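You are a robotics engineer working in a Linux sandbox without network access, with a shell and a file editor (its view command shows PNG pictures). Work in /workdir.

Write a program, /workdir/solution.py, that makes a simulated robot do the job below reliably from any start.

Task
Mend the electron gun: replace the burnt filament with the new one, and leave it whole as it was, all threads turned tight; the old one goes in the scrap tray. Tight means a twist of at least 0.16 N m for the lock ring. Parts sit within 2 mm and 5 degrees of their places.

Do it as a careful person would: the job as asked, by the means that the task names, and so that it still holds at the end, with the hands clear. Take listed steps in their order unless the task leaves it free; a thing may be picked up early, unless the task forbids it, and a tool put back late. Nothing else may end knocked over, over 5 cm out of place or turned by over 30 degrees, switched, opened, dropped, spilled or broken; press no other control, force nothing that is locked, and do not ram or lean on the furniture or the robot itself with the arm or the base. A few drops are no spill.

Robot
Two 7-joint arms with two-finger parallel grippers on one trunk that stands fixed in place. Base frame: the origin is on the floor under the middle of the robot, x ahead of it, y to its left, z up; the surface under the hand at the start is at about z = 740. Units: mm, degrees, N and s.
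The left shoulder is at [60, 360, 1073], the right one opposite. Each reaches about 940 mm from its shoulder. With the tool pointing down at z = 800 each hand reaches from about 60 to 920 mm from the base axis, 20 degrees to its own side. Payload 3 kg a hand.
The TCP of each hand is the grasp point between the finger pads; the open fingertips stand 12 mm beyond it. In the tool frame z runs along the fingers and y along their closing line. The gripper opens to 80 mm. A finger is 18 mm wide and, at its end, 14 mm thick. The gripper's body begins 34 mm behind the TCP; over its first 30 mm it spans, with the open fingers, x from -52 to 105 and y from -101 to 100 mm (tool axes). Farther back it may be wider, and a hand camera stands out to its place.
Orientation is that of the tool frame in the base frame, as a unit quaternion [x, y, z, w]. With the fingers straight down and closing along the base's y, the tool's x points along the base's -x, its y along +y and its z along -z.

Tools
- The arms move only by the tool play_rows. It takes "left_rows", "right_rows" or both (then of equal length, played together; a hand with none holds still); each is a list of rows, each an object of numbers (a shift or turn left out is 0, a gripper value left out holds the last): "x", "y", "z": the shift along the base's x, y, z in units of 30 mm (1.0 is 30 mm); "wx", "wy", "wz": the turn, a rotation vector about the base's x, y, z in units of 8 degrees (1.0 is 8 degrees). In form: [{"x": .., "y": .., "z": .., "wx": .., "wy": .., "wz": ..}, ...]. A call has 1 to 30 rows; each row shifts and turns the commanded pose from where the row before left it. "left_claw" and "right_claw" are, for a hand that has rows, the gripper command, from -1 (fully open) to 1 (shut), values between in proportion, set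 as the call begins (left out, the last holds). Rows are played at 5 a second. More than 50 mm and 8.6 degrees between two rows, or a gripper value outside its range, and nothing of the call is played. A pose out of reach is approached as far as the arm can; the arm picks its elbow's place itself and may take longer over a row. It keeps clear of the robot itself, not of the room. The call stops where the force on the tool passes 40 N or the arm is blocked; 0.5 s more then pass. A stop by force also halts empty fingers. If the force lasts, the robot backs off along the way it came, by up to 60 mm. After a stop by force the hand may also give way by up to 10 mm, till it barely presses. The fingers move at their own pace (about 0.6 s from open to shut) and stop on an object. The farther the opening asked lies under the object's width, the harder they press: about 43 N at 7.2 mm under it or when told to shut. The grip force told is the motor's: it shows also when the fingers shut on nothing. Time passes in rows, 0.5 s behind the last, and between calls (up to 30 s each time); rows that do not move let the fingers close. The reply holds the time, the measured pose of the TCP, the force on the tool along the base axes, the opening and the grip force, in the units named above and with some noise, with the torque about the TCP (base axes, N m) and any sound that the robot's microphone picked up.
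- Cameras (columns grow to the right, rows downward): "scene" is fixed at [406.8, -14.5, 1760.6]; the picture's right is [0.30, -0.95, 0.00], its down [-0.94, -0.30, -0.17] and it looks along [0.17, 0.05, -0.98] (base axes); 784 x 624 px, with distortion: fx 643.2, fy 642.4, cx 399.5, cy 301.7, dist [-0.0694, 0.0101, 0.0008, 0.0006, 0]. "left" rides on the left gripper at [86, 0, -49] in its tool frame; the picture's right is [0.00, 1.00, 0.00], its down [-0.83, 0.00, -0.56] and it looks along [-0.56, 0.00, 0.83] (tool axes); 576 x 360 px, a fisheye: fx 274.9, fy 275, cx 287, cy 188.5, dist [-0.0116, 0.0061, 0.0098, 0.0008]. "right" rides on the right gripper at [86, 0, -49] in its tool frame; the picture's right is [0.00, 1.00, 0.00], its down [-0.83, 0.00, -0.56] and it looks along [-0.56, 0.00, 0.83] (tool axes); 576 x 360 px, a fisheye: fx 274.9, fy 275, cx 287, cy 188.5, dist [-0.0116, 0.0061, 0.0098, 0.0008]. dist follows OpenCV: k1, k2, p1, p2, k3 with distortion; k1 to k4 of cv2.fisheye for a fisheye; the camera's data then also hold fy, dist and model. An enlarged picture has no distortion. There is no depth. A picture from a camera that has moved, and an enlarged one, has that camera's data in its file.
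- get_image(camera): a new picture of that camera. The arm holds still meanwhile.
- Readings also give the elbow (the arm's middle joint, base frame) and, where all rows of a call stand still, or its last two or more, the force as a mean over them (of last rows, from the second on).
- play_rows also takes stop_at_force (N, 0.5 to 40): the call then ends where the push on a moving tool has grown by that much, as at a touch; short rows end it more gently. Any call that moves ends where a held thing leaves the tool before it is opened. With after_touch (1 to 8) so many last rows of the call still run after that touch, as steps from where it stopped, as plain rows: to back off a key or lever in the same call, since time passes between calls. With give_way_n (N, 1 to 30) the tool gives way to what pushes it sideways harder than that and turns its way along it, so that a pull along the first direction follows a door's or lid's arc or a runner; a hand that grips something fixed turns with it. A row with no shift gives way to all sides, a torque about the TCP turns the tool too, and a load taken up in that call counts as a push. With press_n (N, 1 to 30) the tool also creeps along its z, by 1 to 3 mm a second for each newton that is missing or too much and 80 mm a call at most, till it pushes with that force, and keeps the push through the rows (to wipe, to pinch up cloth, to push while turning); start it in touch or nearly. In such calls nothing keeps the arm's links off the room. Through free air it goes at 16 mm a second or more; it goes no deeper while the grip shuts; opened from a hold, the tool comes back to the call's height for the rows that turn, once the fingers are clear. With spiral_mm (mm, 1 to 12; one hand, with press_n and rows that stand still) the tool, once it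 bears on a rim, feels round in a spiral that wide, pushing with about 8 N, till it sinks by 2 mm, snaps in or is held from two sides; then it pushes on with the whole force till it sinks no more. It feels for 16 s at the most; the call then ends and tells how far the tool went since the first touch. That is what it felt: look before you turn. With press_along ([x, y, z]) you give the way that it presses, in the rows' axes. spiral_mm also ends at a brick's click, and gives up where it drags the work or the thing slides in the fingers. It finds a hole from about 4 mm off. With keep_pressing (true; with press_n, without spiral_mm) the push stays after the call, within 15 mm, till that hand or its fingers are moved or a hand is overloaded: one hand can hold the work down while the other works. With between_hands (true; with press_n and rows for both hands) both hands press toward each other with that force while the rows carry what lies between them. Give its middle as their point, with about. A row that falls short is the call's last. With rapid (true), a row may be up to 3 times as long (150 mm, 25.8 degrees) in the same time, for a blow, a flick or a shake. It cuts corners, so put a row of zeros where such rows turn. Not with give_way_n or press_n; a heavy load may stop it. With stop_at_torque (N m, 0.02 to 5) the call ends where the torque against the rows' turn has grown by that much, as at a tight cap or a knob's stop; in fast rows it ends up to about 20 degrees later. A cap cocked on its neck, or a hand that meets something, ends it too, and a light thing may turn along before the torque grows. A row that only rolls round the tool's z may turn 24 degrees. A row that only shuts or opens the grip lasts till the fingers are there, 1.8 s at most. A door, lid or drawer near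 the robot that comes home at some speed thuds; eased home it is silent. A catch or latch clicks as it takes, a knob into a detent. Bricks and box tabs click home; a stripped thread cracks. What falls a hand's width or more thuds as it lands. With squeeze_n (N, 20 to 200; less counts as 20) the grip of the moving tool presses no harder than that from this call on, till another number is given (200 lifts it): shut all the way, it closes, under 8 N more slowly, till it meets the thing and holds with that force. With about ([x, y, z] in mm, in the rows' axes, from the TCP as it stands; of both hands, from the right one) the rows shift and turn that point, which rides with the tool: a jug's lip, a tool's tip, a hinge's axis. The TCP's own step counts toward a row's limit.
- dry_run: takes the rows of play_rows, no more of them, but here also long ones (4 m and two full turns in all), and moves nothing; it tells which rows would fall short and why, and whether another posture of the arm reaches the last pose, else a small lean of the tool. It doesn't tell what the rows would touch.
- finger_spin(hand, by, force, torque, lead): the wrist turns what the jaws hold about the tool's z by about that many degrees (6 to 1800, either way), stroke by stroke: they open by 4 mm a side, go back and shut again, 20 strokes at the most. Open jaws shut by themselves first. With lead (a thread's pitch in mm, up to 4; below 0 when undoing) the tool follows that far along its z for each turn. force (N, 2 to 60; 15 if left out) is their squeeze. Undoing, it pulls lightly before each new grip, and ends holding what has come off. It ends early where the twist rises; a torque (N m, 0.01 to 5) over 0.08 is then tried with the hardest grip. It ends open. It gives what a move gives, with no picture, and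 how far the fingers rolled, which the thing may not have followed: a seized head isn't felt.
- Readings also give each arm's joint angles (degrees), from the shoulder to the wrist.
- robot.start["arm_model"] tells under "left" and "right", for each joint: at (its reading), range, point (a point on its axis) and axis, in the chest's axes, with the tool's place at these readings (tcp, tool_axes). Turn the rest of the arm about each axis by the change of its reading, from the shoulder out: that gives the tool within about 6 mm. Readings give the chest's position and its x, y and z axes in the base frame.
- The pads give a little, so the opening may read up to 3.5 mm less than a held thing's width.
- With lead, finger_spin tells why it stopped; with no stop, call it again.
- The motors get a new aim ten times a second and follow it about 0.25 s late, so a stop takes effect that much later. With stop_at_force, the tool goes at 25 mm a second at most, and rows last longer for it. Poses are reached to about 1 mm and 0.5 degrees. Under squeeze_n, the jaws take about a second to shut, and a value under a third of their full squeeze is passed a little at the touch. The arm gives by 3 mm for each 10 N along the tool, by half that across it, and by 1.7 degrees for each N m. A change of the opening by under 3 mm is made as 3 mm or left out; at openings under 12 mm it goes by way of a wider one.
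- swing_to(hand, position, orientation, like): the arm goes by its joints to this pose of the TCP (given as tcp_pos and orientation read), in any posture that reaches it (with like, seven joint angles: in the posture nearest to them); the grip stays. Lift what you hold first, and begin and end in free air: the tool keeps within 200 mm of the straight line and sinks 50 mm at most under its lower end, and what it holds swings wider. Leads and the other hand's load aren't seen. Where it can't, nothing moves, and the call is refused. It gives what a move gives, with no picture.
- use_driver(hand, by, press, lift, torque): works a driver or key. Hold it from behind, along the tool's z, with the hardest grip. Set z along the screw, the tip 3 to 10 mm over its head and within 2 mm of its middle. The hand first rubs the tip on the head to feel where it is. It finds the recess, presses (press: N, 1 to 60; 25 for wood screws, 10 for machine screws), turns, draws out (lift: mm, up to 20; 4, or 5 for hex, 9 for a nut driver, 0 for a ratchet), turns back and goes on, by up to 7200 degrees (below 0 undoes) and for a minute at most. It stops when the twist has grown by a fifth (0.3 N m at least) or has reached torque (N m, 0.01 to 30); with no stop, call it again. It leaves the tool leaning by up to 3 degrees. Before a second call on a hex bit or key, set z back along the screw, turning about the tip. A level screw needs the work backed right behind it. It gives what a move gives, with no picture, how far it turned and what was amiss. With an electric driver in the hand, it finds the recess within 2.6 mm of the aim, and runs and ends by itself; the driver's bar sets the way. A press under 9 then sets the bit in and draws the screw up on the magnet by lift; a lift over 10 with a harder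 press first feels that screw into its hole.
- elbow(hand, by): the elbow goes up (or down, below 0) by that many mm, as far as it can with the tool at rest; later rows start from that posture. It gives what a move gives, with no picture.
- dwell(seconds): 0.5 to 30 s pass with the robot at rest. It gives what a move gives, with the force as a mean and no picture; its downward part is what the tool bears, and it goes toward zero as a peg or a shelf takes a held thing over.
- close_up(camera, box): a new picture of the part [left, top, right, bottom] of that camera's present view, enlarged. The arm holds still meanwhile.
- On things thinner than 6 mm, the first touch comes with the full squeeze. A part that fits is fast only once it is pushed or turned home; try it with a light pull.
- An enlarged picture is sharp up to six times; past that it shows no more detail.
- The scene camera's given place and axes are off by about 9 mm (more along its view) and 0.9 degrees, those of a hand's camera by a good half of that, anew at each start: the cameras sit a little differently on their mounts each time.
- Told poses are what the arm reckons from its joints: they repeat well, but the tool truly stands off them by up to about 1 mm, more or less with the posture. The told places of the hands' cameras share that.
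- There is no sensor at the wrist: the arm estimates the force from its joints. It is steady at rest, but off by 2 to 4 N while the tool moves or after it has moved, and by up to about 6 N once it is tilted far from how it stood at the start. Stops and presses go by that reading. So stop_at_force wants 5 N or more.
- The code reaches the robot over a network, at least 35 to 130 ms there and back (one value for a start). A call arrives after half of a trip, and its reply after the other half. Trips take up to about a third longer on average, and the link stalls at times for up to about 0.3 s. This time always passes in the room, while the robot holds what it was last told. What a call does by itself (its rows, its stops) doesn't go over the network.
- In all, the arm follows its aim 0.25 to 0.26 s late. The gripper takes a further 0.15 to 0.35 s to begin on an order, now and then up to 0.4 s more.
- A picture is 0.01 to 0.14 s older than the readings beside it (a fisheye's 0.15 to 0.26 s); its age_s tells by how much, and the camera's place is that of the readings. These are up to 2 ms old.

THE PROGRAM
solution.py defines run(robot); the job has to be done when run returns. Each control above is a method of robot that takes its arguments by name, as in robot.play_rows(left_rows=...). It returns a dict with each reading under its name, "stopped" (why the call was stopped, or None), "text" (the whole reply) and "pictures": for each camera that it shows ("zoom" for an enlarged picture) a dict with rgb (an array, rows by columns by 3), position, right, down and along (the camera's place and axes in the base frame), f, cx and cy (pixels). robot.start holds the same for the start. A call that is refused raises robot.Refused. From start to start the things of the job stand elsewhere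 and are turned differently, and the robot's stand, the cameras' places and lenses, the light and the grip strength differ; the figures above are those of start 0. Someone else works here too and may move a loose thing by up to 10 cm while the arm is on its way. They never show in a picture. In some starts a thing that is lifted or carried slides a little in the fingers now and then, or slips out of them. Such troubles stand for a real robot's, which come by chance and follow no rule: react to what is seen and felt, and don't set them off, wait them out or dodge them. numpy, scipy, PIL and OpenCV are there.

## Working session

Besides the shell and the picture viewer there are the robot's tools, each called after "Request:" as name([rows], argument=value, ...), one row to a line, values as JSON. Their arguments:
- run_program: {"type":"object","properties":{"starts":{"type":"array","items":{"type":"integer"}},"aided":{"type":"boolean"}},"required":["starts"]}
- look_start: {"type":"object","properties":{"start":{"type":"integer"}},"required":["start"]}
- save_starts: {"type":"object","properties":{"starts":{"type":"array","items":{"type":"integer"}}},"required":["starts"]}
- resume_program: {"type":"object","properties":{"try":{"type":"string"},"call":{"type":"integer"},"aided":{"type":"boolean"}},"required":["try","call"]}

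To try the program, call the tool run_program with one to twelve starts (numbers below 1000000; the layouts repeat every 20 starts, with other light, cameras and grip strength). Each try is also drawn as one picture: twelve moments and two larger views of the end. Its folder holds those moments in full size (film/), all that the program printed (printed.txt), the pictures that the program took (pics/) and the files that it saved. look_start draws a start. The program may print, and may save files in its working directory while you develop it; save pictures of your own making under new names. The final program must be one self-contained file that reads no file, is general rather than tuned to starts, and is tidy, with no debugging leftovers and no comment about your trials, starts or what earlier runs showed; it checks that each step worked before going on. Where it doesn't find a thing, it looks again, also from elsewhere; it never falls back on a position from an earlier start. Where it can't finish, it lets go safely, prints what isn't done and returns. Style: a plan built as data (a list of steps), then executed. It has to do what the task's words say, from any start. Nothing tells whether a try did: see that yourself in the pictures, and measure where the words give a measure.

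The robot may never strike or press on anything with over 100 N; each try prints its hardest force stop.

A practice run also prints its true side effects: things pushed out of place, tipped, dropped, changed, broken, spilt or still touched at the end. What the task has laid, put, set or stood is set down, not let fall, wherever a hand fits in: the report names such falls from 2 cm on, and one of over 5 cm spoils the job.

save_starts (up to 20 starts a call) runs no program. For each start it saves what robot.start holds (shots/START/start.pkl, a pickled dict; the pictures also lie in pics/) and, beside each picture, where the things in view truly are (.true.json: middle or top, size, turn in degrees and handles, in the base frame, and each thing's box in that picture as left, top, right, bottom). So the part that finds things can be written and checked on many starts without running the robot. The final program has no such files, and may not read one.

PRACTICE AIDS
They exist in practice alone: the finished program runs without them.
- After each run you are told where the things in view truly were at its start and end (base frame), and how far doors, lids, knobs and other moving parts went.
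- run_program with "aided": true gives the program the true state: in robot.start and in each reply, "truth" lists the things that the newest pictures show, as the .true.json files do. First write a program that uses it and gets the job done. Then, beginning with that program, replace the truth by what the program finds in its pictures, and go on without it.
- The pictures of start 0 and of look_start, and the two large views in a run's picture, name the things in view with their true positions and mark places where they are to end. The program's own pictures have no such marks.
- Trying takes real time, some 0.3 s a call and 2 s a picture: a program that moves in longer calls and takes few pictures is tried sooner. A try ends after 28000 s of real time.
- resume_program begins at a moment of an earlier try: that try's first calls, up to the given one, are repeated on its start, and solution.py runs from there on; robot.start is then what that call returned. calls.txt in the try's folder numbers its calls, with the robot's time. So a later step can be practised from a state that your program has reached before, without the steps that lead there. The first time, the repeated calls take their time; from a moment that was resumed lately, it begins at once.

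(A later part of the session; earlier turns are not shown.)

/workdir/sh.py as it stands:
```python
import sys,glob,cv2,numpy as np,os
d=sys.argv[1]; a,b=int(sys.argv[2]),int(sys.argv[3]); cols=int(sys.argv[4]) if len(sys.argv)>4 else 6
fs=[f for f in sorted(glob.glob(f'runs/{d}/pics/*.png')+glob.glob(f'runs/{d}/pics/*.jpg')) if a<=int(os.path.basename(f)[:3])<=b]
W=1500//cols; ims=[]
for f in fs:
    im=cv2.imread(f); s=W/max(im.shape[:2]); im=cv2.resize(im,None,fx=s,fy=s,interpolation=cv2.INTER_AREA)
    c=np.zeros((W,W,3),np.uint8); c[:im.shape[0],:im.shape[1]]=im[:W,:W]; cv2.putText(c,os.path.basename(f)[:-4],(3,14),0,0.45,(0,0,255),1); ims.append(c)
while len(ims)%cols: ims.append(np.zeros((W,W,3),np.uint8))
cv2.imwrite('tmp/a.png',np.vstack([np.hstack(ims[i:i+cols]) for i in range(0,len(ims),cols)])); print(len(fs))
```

Request:
run_program(starts=[412,413,414,415,416,417,418,419,420,421,424,425])

```text
start 412: the program ran to its end; ended at 513 s after 265 calls; force stops 0; side effects: none; picture: runs/049_start412/film.png
truly, at the start (base frame, mm): new filament middle [463.0, 97.0, 753.0], turned 148.0 degrees; dust cover middle [570.0, 100.0, 846.0], turned -90.0 degrees; lock ring middle [570.0, 100.0, 823.0], turned -90.0 degrees; gun scrap top [640.0, -85.0, 744.0], turned -123.0 degrees; filament holder middle [512.0, -53.0, 747.0], turned -101.0 degrees; scrap tray middle [640.0, -85.0, 753.0], turned -123.0 degrees; leaflet middle [827.0, 74.0, 873.0], turned -89.0 degrees
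truly, at the end (base frame, mm): new filament middle [570.0, 100.0, 830.0], turned -90.0 degrees; dust cover middle [570.0, 100.0, 846.0], turned -90.0 degrees; lock ring middle [570.0, 100.0, 823.0], turned 112.0 degrees; burnt filament middle [644.0, -86.0, 757.0], turned 150.0 degrees; gun scrap top [640.0, -85.0, 744.0], turned -123.0 degrees
Done: find the gun, the scrap tray and the new filament
Done: take off the dust cover
Done: unscrew the lock ring and take it off
Done: take off the grid cup
Done: take off the spacer ring
Done: put the burnt filament in the scrap tray
Done: find the holes of the socket
Done: plug in the new filament
Done: put back the spacer ring
Done: put back the grid cup
Done: put back the lock ring
Done: turn the lock ring tight
Done: put back the dust cover
Done: centre the dust cover on the lock ring
Done: take the hands clear

start 413: the program ran to its end; ended at 623 s after 304 calls; force stops 0; side effects: none; picture: runs/049_start413/film.png
truly, at the start (base frame, mm): new filament middle [496.0, -149.0, 753.0], turned 104.0 degrees; dust cover middle [570.0, 0.0, 846.0], turned -90.0 degrees; lock ring middle [570.0, 0.0, 823.0], turned -90.0 degrees; gun scrap top [722.0, -254.0, 744.0], turned -92.0 degrees; leaflet middle [815.0, 36.0, 873.0], turned -88.0 degrees; filament holder middle [552.0, -191.0, 747.0], turned -88.0 degrees
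truly, at the end (base frame, mm): grid cup middle [570.0, 1.0, 840.0], turned -94.0 degrees; dust cover middle [570.0, 0.0, 846.0], turned -90.0 degrees; lock ring middle [570.0, 0.0, 823.0], turned 44.0 degrees; burnt filament middle [724.0, -254.0, 757.0], turned 177.0 degrees; gun scrap top [722.0, -254.0, 744.0], turned -92.0 degrees
Done: find the gun, the scrap tray and the new filament
Done: take off the dust cover
Done: unscrew the lock ring and take it off
Done: take off the grid cup
Done: take off the spacer ring
Done: put the burnt filament in the scrap tray
Done: find the holes of the socket
Done: plug in the new filament
Done: put back the spacer ring
Trying to put back the grid cup: the fingers met something beside the grid cup
Done: put back the grid cup
Done: put back the lock ring
Done: turn the lock ring tight
Done: put back the dust cover
Done: centre the dust cover on the lock ring
Done: take the hands clear

start 414: the program ran to its end; ended at 677 s after 314 calls; force stops 0; side effects: none; picture: runs/049_start414/film.png
truly, at the start (base frame, mm): new filament middle [455.0, -168.0, 753.0], turned -79.0 degrees; dust cover middle [570.0, 100.0, 846.0], turned -90.0 degrees; lock ring middle [570.0, 100.0, 823.0], turned -90.0 degrees; gun scrap top [620.0, -168.0, 744.0], turned -128.0 degrees; leaflet middle [822.0, 173.0, 873.0], turned -102.0 degrees; scrap tray middle [620.0, -168.0, 753.0], turned -128.0 degrees; filament holder middle [488.0, -27.0, 747.0], turned -94.0 degrees
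truly, at the end (base frame, mm): new filament middle [570.0, 100.0, 830.0], turned 91.0 degrees; spacer ring middle [570.0, 100.0, 838.0], turned -90.0 degrees; grid cup middle [570.0, 100.0, 840.0], turned -90.0 degrees; dust cover middle [570.0, 100.0, 846.0], turned -90.0 degrees; lock ring middle [570.0, 100.0, 823.0], turned -73.0 degrees; burnt filament middle [624.0, -168.0, 757.0], turned 147.0 degrees; gun scrap top [620.0, -168.0, 744.0], turned -128.0 degrees
Done: find the gun, the scrap tray and the new filament
Done: take off the dust cover
Done: unscrew the lock ring and take it off
Done: take off the grid cup
Done: take off the spacer ring
Done: put the burnt filament in the scrap tray
Done: find the holes of the socket
Done: plug in the new filament
Done: put back the spacer ring
Done: put back the grid cup
Done: put back the lock ring
Done: turn the lock ring tight
Done: put back the dust cover
Done: centre the dust cover on the lock ring
Done: take the hands clear

start 415: the program ran to its end; ended at 531 s after 258 calls; force stops 0; side effects: none; picture: runs/049_start415/film.png
truly, at the start (base frame, mm): new filament middle [484.0, 60.0, 753.0], turned 11.0 degrees; dust cover middle [570.0, 200.0, 846.0], turned -90.0 degrees; lock ring middle [570.0, 200.0, 823.0], turned -90.0 degrees; gun scrap top [721.0, -42.0, 744.0], turned -90.0 degrees; scrap tray middle [721.0, -42.0, 753.0], turned -90.0 degrees; filament holder middle [477.0, -1.0, 747.0], turned -118.0 degrees
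truly, at the end (base frame, mm): new filament middle [570.0, 200.0, 830.0], turned 88.0 degrees; dust cover middle [570.0, 200.0, 846.0], turned -90.0 degrees; lock ring middle [570.0, 200.0, 823.0], turned 15.0 degrees; burnt filament middle [723.0, -43.0, 757.0], turned 147.0 degrees; gun scrap top [721.0, -42.0, 744.0], turned -90.0 degrees
Done: find the gun, the scrap tray and the new filament
Done: take off the dust cover
Done: unscrew the lock ring and take it off
Done: take off the grid cup
Done: take off the spacer ring
Done: put the burnt filament in the scrap tray
Done: find the holes of the socket
Done: plug in the new filament
Done: put back the spacer ring
Done: put back the grid cup
Done: put back the lock ring
Done: turn the lock ring tight
Done: put back the dust cover
Done: centre the dust cover on the lock ring
Done: take the hands clear

start 416: the program ran to its end; ended at 555 s after 273 calls; force stops 0; side effects: none; picture: runs/049_start416/film.png
truly, at the start (base frame, mm): new filament middle [631.0, 66.0, 753.0], turned -87.0 degrees; dust cover middle [620.0, 200.0, 846.0], turned -90.0 degrees; lock ring middle [620.0, 200.0, 823.0], turned -90.0 degrees; gun scrap top [765.0, -37.0, 744.0], turned -83.0 degrees; filament holder middle [562.0, -20.0, 747.0], turned -88.0 degrees; scrap tray middle [765.0, -37.0, 753.0], turned -83.0 degrees; leaflet middle [858.0, 306.0, 873.0], turned -98.0 degrees
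truly, at the end (base frame, mm): new filament middle [620.0, 200.0, 830.0], turned -89.0 degrees; dust cover middle [620.0, 200.0, 845.0], turned -89.0 degrees; lock ring middle [620.0, 200.0, 823.0], turned 58.0 degrees; burnt filament middle [767.0, -39.0, 757.0], turned -149.0 degrees; gun scrap top [765.0, -37.0, 744.0], turned -83.0 degrees
Done: find the gun, the scrap tray and the new filament
Done: take off the dust cover
Done: unscrew the lock ring and take it off
Done: take off the grid cup
Done: take off the spacer ring
Done: put the burnt filament in the scrap tray
Done: find the holes of the socket
Done: plug in the new filament
Done: put back the spacer ring
Done: put back the grid cup
Done: put back the lock ring
Done: turn the lock ring tight
Done: put back the dust cover
Done: centre the dust cover on the lock ring
Done: take the hands clear

start 417: the program ran to its end; ended at 530 s after 254 calls; force stops 0; side effects: none; picture: runs/049_start417/film.png
truly, at the start (base frame, mm): new filament middle [429.0, 64.0, 753.0], turned 138.0 degrees; dust cover middle [570.0, 100.0, 846.0], turned -90.0 degrees; lock ring middle [570.0, 100.0, 823.0], turned -90.0 degrees; gun scrap top [635.0, -85.0, 744.0], turned -96.0 degrees; scrap tray middle [635.0, -85.0, 753.0], turned -96.0 degrees; filament holder middle [492.0, -101.0, 747.0], turned -83.0 degrees; leaflet middle [861.0, -3.0, 873.0], turned -97.0 degrees
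truly, at the end (base frame, mm): new filament middle [570.0, 100.0, 830.0], turned -91.0 degrees; dust cover middle [569.0, 100.0, 845.0], turned -90.0 degrees; lock ring middle [570.0, 100.0, 823.0], turned -79.0 degrees; burnt filament middle [637.0, -85.0, 757.0], turned 149.0 degrees; gun scrap top [635.0, -85.0, 744.0], turned -96.0 degrees
Done: find the gun, the scrap tray and the new filament
Done: take off the dust cover
Done: unscrew the lock ring and take it off
Done: take off the grid cup
Done: take off the spacer ring
Done: put the burnt filament in the scrap tray
Done: find the holes of the socket
Done: plug in the new filament
Done: put back the spacer ring
Done: put back the grid cup
Done: put back the lock ring
Done: turn the lock ring tight
Done: put back the dust cover
Done: centre the dust cover on the lock ring
Done: take the hands clear

start 418: the program ran to its end; ended at 510 s after 254 calls; force stops 0; side effects: none; picture: runs/049_start418/film.png
truly, at the start (base frame, mm): new filament middle [581.0, -27.0, 753.0], turned -45.0 degrees; dust cover middle [570.0, 100.0, 846.0], turned -90.0 degrees; lock ring middle [570.0, 100.0, 823.0], turned -90.0 degrees; gun scrap top [641.0, -144.0, 744.0], turned -91.0 degrees; filament holder middle [525.0, -135.0, 747.0], turned -83.0 degrees; leaflet middle [797.0, 204.0, 873.0], turned -83.0 degrees; scrap tray middle [641.0, -144.0, 753.0], turned -91.0 degrees
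truly, at the end (base frame, mm): new filament middle [570.0, 100.0, 830.0], turned -89.0 degrees; dust cover middle [570.0, 100.0, 846.0], turned -90.0 degrees; lock ring middle [570.0, 100.0, 823.0], turned 3.0 degrees; burnt filament middle [643.0, -144.0, 757.0], turned 149.0 degrees; gun scrap top [641.0, -144.0, 744.0], turned -91.0 degrees
Done: find the gun, the scrap tray and the new filament
Done: take off the dust cover
Done: unscrew the lock ring and take it off
Done: take off the grid cup
Done: take off the spacer ring
Done: put the burnt filament in the scrap tray
Done: find the holes of the socket
Done: plug in the new filament
Done: put back the spacer ring
Done: put back the grid cup
Done: put back the lock ring
Done: turn the lock ring tight
Done: put back the dust cover
Done: centre the dust cover on the lock ring
Done: take the hands clear

start 419: the program ran to its end; ended at 543 s after 265 calls; force stops 0; side effects: none; picture: runs/049_start419/film.png
truly, at the start (base frame, mm): new filament middle [398.0, -32.0, 753.0], turned 36.0 degrees; dust cover middle [570.0, 100.0, 846.0], turned -90.0 degrees; lock ring middle [570.0, 100.0, 823.0], turned -90.0 degrees; gun scrap top [731.0, -105.0, 744.0], turned -71.0 degrees; leaflet middle [808.0, 223.0, 873.0], turned -103.0 degrees; scrap tray middle [731.0, -105.0, 753.0], turned -71.0 degrees; filament holder middle [555.0, -94.0, 747.0], turned -78.0 degrees
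truly, at the end (base frame, mm): new filament middle [570.0, 100.0, 830.0], turned 91.0 degrees; dust cover middle [570.0, 101.0, 846.0], turned -89.0 degrees; lock ring middle [570.0, 100.0, 823.0], turned 127.0 degrees; burnt filament middle [734.0, -107.0, 757.0], turned 135.0 degrees; gun scrap top [731.0, -105.0, 744.0], turned -71.0 degrees
Done: find the gun, the scrap tray and the new filament
Done: take off the dust cover
Done: unscrew the lock ring and take it off
Done: take off the grid cup
Done: take off the spacer ring
Done: put the burnt filament in the scrap tray
Done: find the holes of the socket
Done: plug in the new filament
Done: put back the spacer ring
Done: put back the grid cup
Done: put back the lock ring
Done: turn the lock ring tight
Done: put back the dust cover
Done: centre the dust cover on the lock ring
Done: take the hands clear

start 420: the program ran to its end; ended at 571 s after 290 calls; force stops 0; side effects: none; picture: runs/049_start420/film.png
truly, at the start (base frame, mm): new filament middle [495.0, -60.0, 751.0], turned 58.0 degrees; dust cover middle [620.0, 100.0, 846.0], turned -90.0 degrees; lock ring middle [620.0, 100.0, 823.0], turned -90.0 degrees; gun scrap top [654.0, -195.0, 744.0], turned -81.0 degrees; filament holder middle [567.0, -46.0, 747.0], turned -97.0 degrees; scrap tray middle [654.0, -195.0, 753.0], turned -81.0 degrees
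truly, at the end (base frame, mm): new filament middle [620.0, 101.0, 830.0], turned 90.0 degrees; dust cover middle [620.0, 101.0, 846.0], turned -90.0 degrees; lock ring middle [620.0, 100.0, 823.0], turned -75.0 degrees; burnt filament middle [655.0, -196.0, 757.0], turned 148.0 degrees; gun scrap top [654.0, -195.0, 744.0], turned -81.0 degrees
Done: find the gun, the scrap tray and the new filament
Done: take off the dust cover
Done: unscrew the lock ring and take it off
Done: take off the grid cup
Done: take off the spacer ring
Done: put the burnt filament in the scrap tray
Done: find the holes of the socket
Done: plug in the new filament
Done: put back the spacer ring
Done: put back the grid cup
Done: put back the lock ring
Done: turn the lock ring tight
Done: put back the dust cover
Done: centre the dust cover on the lock ring
Done: take the hands clear

start 421: the program ran to its end; ended at 538 s after 273 calls; force stops 1, the hardest at 40 N; side effects: none; picture: runs/049_start421/film.png
truly, at the start (base frame, mm): new filament middle [655.0, -69.0, 753.0], turned 14.0 degrees; dust cover middle [670.0, 50.0, 846.0], turned -90.0 degrees; lock ring middle [670.0, 50.0, 823.0], turned -90.0 degrees; gun scrap top [778.0, -146.0, 744.0], turned -106.0 degrees; filament holder middle [578.0, -119.0, 747.0], turned -63.0 degrees; scrap tray middle [778.0, -146.0, 753.0], turned -106.0 degrees
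truly, at the end (base frame, mm): new filament middle [670.0, 50.0, 830.0], turned 89.0 degrees; dust cover middle [670.0, 51.0, 846.0], turned -90.0 degrees; lock ring middle [670.0, 50.0, 823.0], turned 29.0 degrees; burnt filament middle [780.0, -146.0, 757.0], turned 147.0 degrees; gun scrap top [778.0, -146.0, 744.0], turned -106.0 degrees
Done: find the gun, the scrap tray and the new filament
Done: take off the dust cover
Done: unscrew the lock ring and take it off
Trying to take off the grid cup: stopped in row 1 (right hand): the force on the tool passed its limit at 40 N (the readings are from after the stop); the commanded pose is now the measured one
Done: take off the grid cup
Done: take off the spacer ring
Done: put the burnt filament in the scrap tray
Done: find the holes of the socket
Done: plug in the new filament
Done: put back the spacer ring
Done: put back the grid cup
Done: put back the lock ring
Done: turn the lock ring tight
Done: put back the dust cover
Done: centre the dust cover on the lock ring
Done: take the hands clear

start 424: the program ran to its end; ended at 603 s after 276 calls; force stops 0; side effects: none; picture: runs/049_start424/film.png
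truly, at the start (base frame, mm): new filament middle [560.0, -46.0, 753.0], turned -161.0 degrees; dust cover middle [720.0, 100.0, 846.0], turned -90.0 degrees; lock ring middle [720.0, 100.0, 823.0], turned -90.0 degrees; gun scrap top [763.0, -189.0, 744.0], turned -57.0 degrees; scrap tray middle [763.0, -189.0, 753.0], turned -57.0 degrees; filament holder middle [702.0, -49.0, 747.0], turned -87.0 degrees
truly, at the end (base frame, mm): new filament middle [720.0, 100.0, 830.0], turned -91.0 degrees; dust cover middle [720.0, 100.0, 846.0], turned -90.0 degrees; lock ring middle [720.0, 100.0, 823.0], turned -92.0 degrees; burnt filament middle [766.0, -188.0, 758.0], turned 166.0 degrees; gun scrap top [763.0, -189.0, 744.0], turned -57.0 degrees
Done: find the gun, the scrap tray and the new filament
Done: take off the dust cover
Done: unscrew the lock ring and take it off
Done: take off the grid cup
Done: take off the spacer ring
Trying to put the burnt filament in the scrap tray: stopped in row 5 (left hand): the held thing left the tool; the commanded pose is now the measured one
Done: put the burnt filament in the scrap tray
Done: find the holes of the socket
Done: plug in the new filament
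Done: put back the spacer ring
Done: put back the grid cup
Done: put back the lock ring
Done: turn the lock ring tight
Done: put back the dust cover
Done: centre the dust cover on the lock ring
Done: take the hands clear

start 425: the program ran to its end; ended at 616 s after 302 calls; force stops 0; side effects: none; picture: runs/049_start425/film.png
truly, at the start (base frame, mm): new filament middle [663.0, -177.0, 753.0], turned 25.0 degrees; dust cover middle [670.0, 150.0, 846.0], turned -90.0 degrees; lock ring middle [670.0, 150.0, 823.0], turned -90.0 degrees; gun scrap top [706.0, 6.0, 744.0], turned -13.0 degrees; filament holder middle [562.0, 35.0, 747.0], turned -76.0 degrees
truly, at the end (base frame, mm): grid cup middle [670.0, 151.0, 839.0], turned -91.0 degrees; dust cover middle [670.0, 150.0, 845.0], turned -89.0 degrees; lock ring middle [670.0, 150.0, 823.0], turned 28.0 degrees; burnt filament middle [708.0, 5.0, 757.0], turned -106.0 degrees; gun scrap top [706.0, 6.0, 744.0], turned -13.0 degrees
Done: find the gun, the scrap tray and the new filament
Done: take off the dust cover
Done: unscrew the lock ring and take it off
Done: take off the grid cup
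Done: take off the spacer ring
Done: put the burnt filament in the scrap tray
Done: find the holes of the socket
Done: plug in the new filament
Done: put back the spacer ring
Done: put back the grid cup
Done: put back the lock ring
Done: turn the lock ring tight
Done: put back the dust cover
Done: centre the dust cover on the lock ring
Done: take the hands clear
```

```bash
cd /workdir; md5sum solution.py; ls runs/049_start413/pics | tr '\n' ' '; echo; ls runs/049_start425/pics | tr '\n' ' '; echo; ls runs/049_start421/pics | tr '\n' ' '; echo; sed -n 70,100p runs/049_start421/calls.txt; ls runs/049_start421; grep -l "passed its limit" runs/0[2-9]*/log.txt runs/0[2-9]*/printed.txt | tr '\n' ' '; for f in $(grep -l "passed its limit" runs/0[2-9]*/log.txt); do echo $f; grep -B3 -A4 -m1 "passed its lim" $f | cut -c1-210; done
```

```text
7f41a7147c2fe7bea03e39e71067d908  solution.py
000_left.json 000_left.png 000_right.json 000_right.png 000_scene.json 000_scene.png 006_zoom.json 006_zoom.png 008_zoom.json 008_zoom.png 010_left.json 010_left.png 014_left.json 014_left.png 019_zoom.json 019_zoom.png 021_zoom.json 021_zoom.png 023_right.json 023_right.png 027_right.json 027_right.png 030_zoom.json 030_zoom.png 034_zoom.json 034_zoom.png 042_zoom.json 042_zoom.png 050_zoom.json 050_zoom.png 054_zoom.json 054_zoom.png 064_zoom.json 064_zoom.png 074_zoom.json 074_zoom.png 081_zoom.json 081_zoom.png 084_zoom.json 084_zoom.png 092_zoom.json 092_zoom.png 099_zoom.json 099_zoom.png 102_zoom.json 102_zoom.png 110_zoom.json 110_zoom.png 117_zoom.json 117_zoom.png 120_zoom.json 120_zoom.png 123_zoom.json 123_zoom.png 131_zoom.json 131_zoom.png 134_right.json 134_right.png 141_zoom.json 141_zoom.png 144_right.json 144_right.png 147_zoom.json 147_zoom.png 150_zoom.json 150_zoom.png 154_zoom.json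 154_zoom.png 157_zoom.json 157_zoom.png 165_zoom.json 165_zoom.png 168_zoom.json 168_zoom.png 175_zoom.json 175_zoom.png 179_zoom.json 179_zoom.png 186_zoom.json 186_zoom.png 189_zoom.json 189_zoom.png 197_zoom.json 197_zoom.png 200_zoom.json 200_zoom.png 209_left.json 209_left.png 212_left.json 212_left.png 216_right.json 216_right.png 219_right.json 219_right.png 222_zoom.json 222_zoom.png 230_zoom.json 230_zoom.png 233_zoom.json 233_zoom.png 241_zoom.json 241_zoom.png 244_zoom.json 244_zoom.png 247_zoom.json 247_zoom.png 250_zoom.json 250_zoom.png 257_left.json 257_left.png 260_left.json 260_left.png 265_right.json 265_right.png 268_right.json 268_right.png 271_zoom.json 271_zoom.png 276_zoom.json 276_zoom.png 279_zoom.json 279_zoom.png 287_zoom.json 287_zoom.png 290_zoom.json 290_zoom.png 297_zoom.json 297_zoom.png 300_zoom.json 300_zoom.png 311_zoom.json 311_zoom.png 314_zoom.json 314_zoom.png 321_zoom.json 321_zoom.png 324_zoom.json 324_zoom.png 331_zoom.json 331_zoom.png 334_zoom.json 334_zoom.png 335_zoom.json 335_zoom.png 
000_left.json 000_left.png 000_right.json 000_right.png 000_scene.json 000_scene.png 005_zoom.json 005_zoom.png 007_zoom.json 007_zoom.png 009_left.json 009_left.png 013_left.json 013_left.png 018_zoom.json 018_zoom.png 020_zoom.json 020_zoom.png 022_right.json 022_right.png 026_right.json 026_right.png 031_zoom.json 031_zoom.png 034_zoom.json 034_zoom.png 042_zoom.json 042_zoom.png 050_zoom.json 050_zoom.png 054_zoom.json 054_zoom.png 064_zoom.json 064_zoom.png 076_zoom.json 076_zoom.png 083_zoom.json 083_zoom.png 086_zoom.json 086_zoom.png 094_zoom.json 094_zoom.png 101_zoom.json 101_zoom.png 104_zoom.json 104_zoom.png 112_zoom.json 112_zoom.png 119_zoom.json 119_zoom.png 122_zoom.json 122_zoom.png 125_zoom.json 125_zoom.png 133_zoom.json 133_zoom.png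 136_left.json 136_left.png 143_zoom.json 143_zoom.png 146_left.json 146_left.png 149_zoom.json 149_zoom.png 152_zoom.json 152_zoom.png 158_zoom.json 158_zoom.png 161_zoom.json 161_zoom.png 169_zoom.json 169_zoom.png 175_zoom.json 175_zoom.png 181_zoom.json 181_zoom.png 188_zoom.json 188_zoom.png 192_zoom.json 192_zoom.png 199_zoom.json 199_zoom.png 202_zoom.json 202_zoom.png 210_zoom.json 210_zoom.png 213_zoom.json 213_zoom.png 220_zoom.json 220_zoom.png 223_zoom.json 223_zoom.png 231_zoom.json 231_zoom.png 234_zoom.json 234_zoom.png 241_zoom.json 241_zoom.png 245_zoom.json 245_zoom.png 252_zoom.json 252_zoom.png 255_zoom.json 255_zoom.png 263_zoom.json 263_zoom.png 266_zoom.json 266_zoom.png 275_zoom.json 275_zoom.png 278_zoom.json 278_zoom.png 281_zoom.json 281_zoom.png 285_zoom.json 285_zoom.png 289_left.json 289_left.png 292_left.json 292_left.png 296_right.json 296_right.png 299_right.json 299_right.png 304_zoom.json 304_zoom.png 307_zoom.json 307_zoom.png 310_zoom.json 310_zoom.png 317_zoom.json 317_zoom.png 320_zoom.json 320_zoom.png 328_zoom.json 328_zoom.png 331_zoom.json 331_zoom.png 332_zoom.json 332_zoom.png 
000_left.json 000_left.png 000_right.json 000_right.png 000_scene.json 000_scene.png 006_zoom.json 006_zoom.png 008_zoom.json 008_zoom.png 010_left.json 010_left.png 014_left.json 014_left.png 019_zoom.json 019_zoom.png 021_zoom.json 021_zoom.png 023_right.json 023_right.png 027_right.json 027_right.png 030_zoom.json 030_zoom.png 034_zoom.json 034_zoom.png 042_zoom.json 042_zoom.png 050_zoom.json 050_zoom.png 053_zoom.json 053_zoom.png 063_zoom.json 063_zoom.png 073_zoom.json 073_zoom.png 080_zoom.json 080_zoom.png 083_zoom.json 083_zoom.png 093_zoom.json 093_zoom.png 101_zoom.json 101_zoom.png 108_zoom.json 108_zoom.png 111_zoom.json 111_zoom.png 119_zoom.json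 119_zoom.png 125_zoom.json 125_zoom.png 129_zoom.json 129_zoom.png 132_zoom.json 132_zoom.png 140_zoom.json 140_zoom.png 143_right.json 143_right.png 150_zoom.json 150_zoom.png 153_right.json 153_right.png 156_zoom.json 156_zoom.png 159_zoom.json 159_zoom.png 163_zoom.json 163_zoom.png 166_zoom.json 166_zoom.png 174_zoom.json 174_zoom.png 177_zoom.json 177_zoom.png 184_zoom.json 184_zoom.png 187_zoom.json 187_zoom.png 195_zoom.json 195_zoom.png 198_zoom.json 198_zoom.png 206_zoom.json 206_zoom.png 209_zoom.json 209_zoom.png 216_zoom.json 216_zoom.png 220_zoom.json 220_zoom.png 227_zoom.json 227_zoom.png 230_zoom.json 230_zoom.png 238_zoom.json 238_zoom.png 241_zoom.json 241_zoom.png 248_zoom.json 248_zoom.png 251_zoom.json 251_zoom.png 264_zoom.json 264_zoom.png 267_zoom.json 267_zoom.png 274_zoom.json 274_zoom.png 277_zoom.json 277_zoom.png 285_zoom.json 285_zoom.png 288_zoom.json 288_zoom.png 289_zoom.json 289_zoom.png 292_zoom.json 292_zoom.png 301_zoom.json 301_zoom.png 302_zoom.json 302_zoom.png 
70 177.6 s close_up
71 178.4 s dry_run
72 179.1 s play_rows
73 182.5 s play_rows
74 183.6 s play_rows
75 184.3 s play_rows
76 186.7 s play_rows
77 187.0 s dry_run
78 188.2 s play_rows
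79 188.2 s close_up
80 188.8 s dry_run
81 189.6 s play_rows
82 192.9 s play_rows
83 194.1 s play_rows
84 195.3 s play_rows
85 196.6 s play_rows
86 196.7 s close_up
87 197.5 s dry_run
88 200.8 s play_rows
89 203.5 s play_rows
90 204.7 s play_rows
91 206.2 s play_rows
92 206.3 s close_up
93 206.9 s dry_run
94 209.1 s play_rows
95 209.1 s close_up
96 210.0 s dry_run
97 210.7 s play_rows
98 214.1 s play_rows
99 215.8 s play_rows
100 216.9 s play_rows
calls.txt
film
film.png
pics
printed.txt
solution.py
runs/023_start84/log.txt runs/037_start141/log.txt runs/023_start84/printed.txt runs/026_start113/printed.txt runs/026_start121/printed.txt runs/028_start113/printed.txt runs/030_start121/printed.txt runs/037_start141/printed.txt runs/049_start421/printed.txt runs/023_start84/log.txt
 919.5   saw w91 x1 dust cover [565.  134.1 754.2] tilt 0.1 share 0.80  truth [564.0, 135.0, 754.0] 0
 924.7   feel left [565.  134.1 757.7] yaw -90 lean 0  off [0.3 0.2 0.4] j7 -50.6
 928.6   held w92 dust cover True [0.5 0.  4.1] askew 0.2 share 0.77 moved [ 0.8  0.  -0.4] w 45.1 
 934.6     ! play_rows stopped in row 1 (left hand): the force on the tool passed its limit a [] [721.   98.7 888.7] 17.1 [-0.2, 1.5, 2.7]
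Trying to put back the dust cover: stopped in row 1 (left hand): the force on the tool passed its limit at 40 N (the readings are from after the stop); the commanded pose is now the measured one
 937.1   held w93 dust cover False [0.5 0.  4.1] askew 0.2 share 0.32 moved [ 0.8  0.1 -5.7] w 17.1 
 943.0   feel left [495.   53.5 757. ] yaw -90 lean -0  off [-0.5 -0.6 -0.3] j7 -37.9
 946.3   NO w94 x1 dust cover [491.9  50.3 759.5] tilt 0.5 share 0.00  truth [713.0, 104.0, 855.0] 32
runs/037_start141/log.txt
 213.9   feel right [669.4  51.8 845.9] yaw 60 lean 0  off [0.4 0.4 0.5] j7 -20.3
 218.0   held w21 spacer ring True [1.1 0.1 8.7] askew 0.8 share 0.78 moved [ 0.5  0.1 -0.3] w 31.2 
 224.6   feel right [456.7  28.  752. ] yaw 60 lean -1  off [0.  0.1 1.1] j7 -4.1
 225.6     ! play_rows stopped in row 1 (right hand): the force on the tool passed its limit  [] [456.8  27.8 752.7] 46.1 [0.5, 0.1, 0.6]
Trying to take off the spacer ring: stopped in row 1 (right hand): the force on the tool passed its limit at 40 N (the readings are from after the stop); the commanded pose is now the measured one
 229.7   saw w22 x1 spacer ring [455.9  28.  744. ] tilt 0.8 share 0.78  
 234.7   feel right [455.9  28.  752.5] yaw 60 lean 0  off [-0.   0.7  0.8] j7 -3.9
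 238.6   held w23 spacer ring True [0.7 0.1 9. ] askew 0.8 share 0.73 moved [ 0.1  0.1 -0.3] w 31.2 
```

```bash
cd /workdir && python sh.py 049_start413 135 235 6
```

```text
21
```

View /workdir/tmp/a.png

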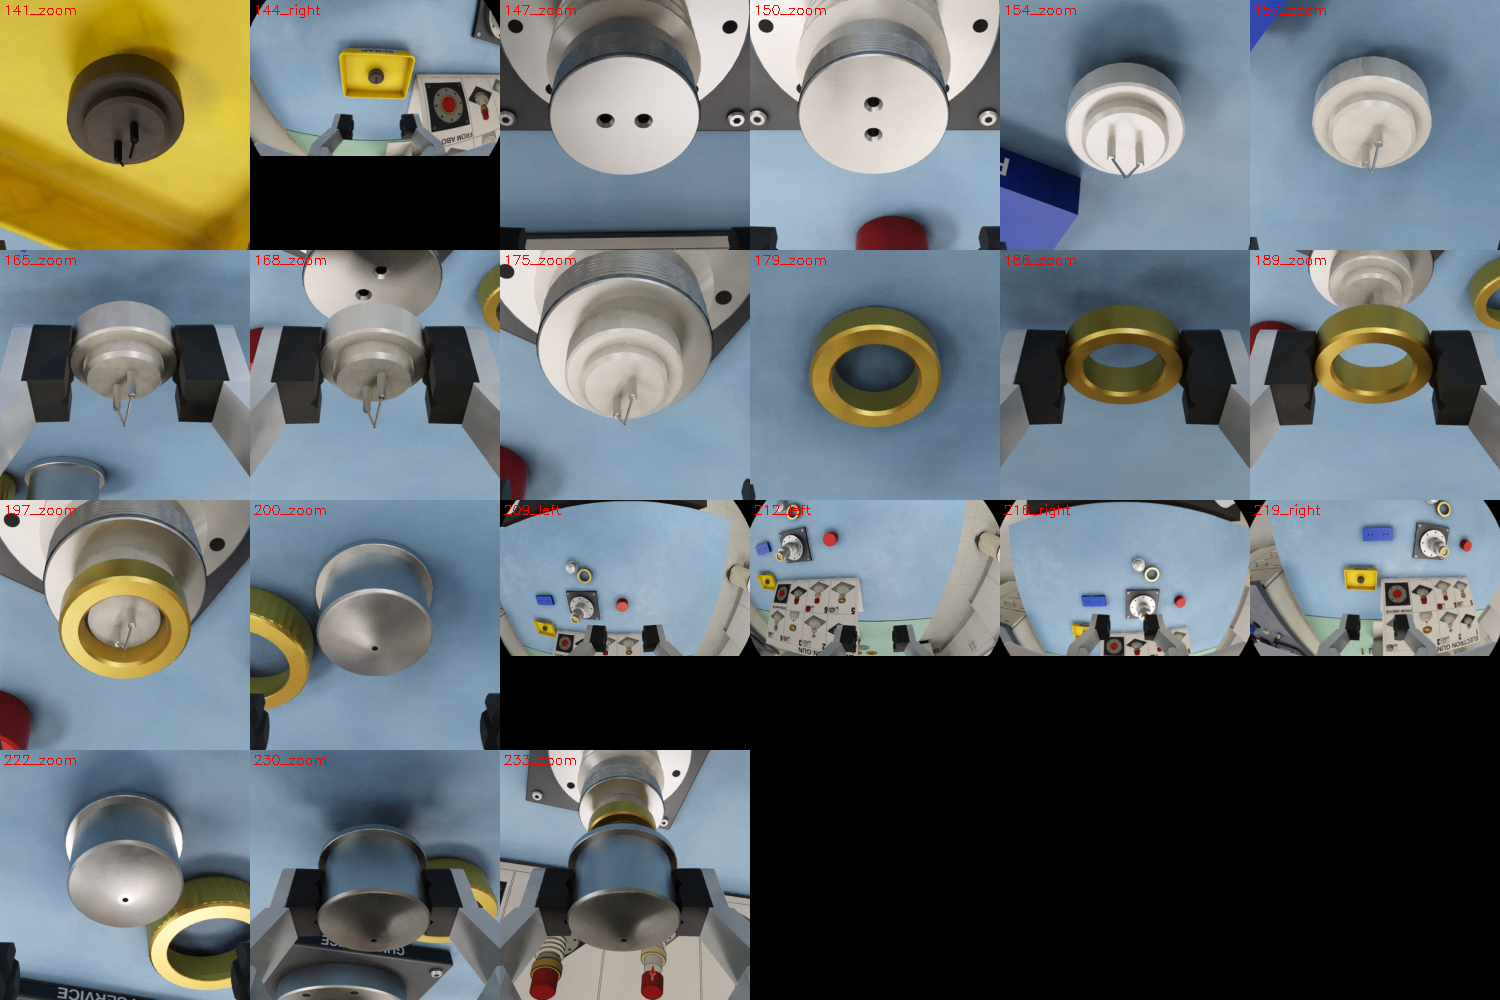

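```bash
cd /workdir && python - <<'E'
import cv2,numpy as np
def g(r,n,t):
    im=cv2.resize(cv2.imread(f'runs/{r}/pics/{n:03d}_zoom.png'),(300,300),interpolation=cv2.INTER_AREA); cv2.putText(im,f'{r[-3:]} {n} {t}',(3,14),0,0.5,(0,0,255),1); return im
a=[g('049_start425',n,'') for n in (199,220,241,281,331)]
b=[g('049_start421',n,'') for n in (83,93,101,108,301)]
cv2.imwrite('tmp/a.png',np.vstack([np.hstack(a),np.hstack(b)]))
E
```

```text
(no output)
```

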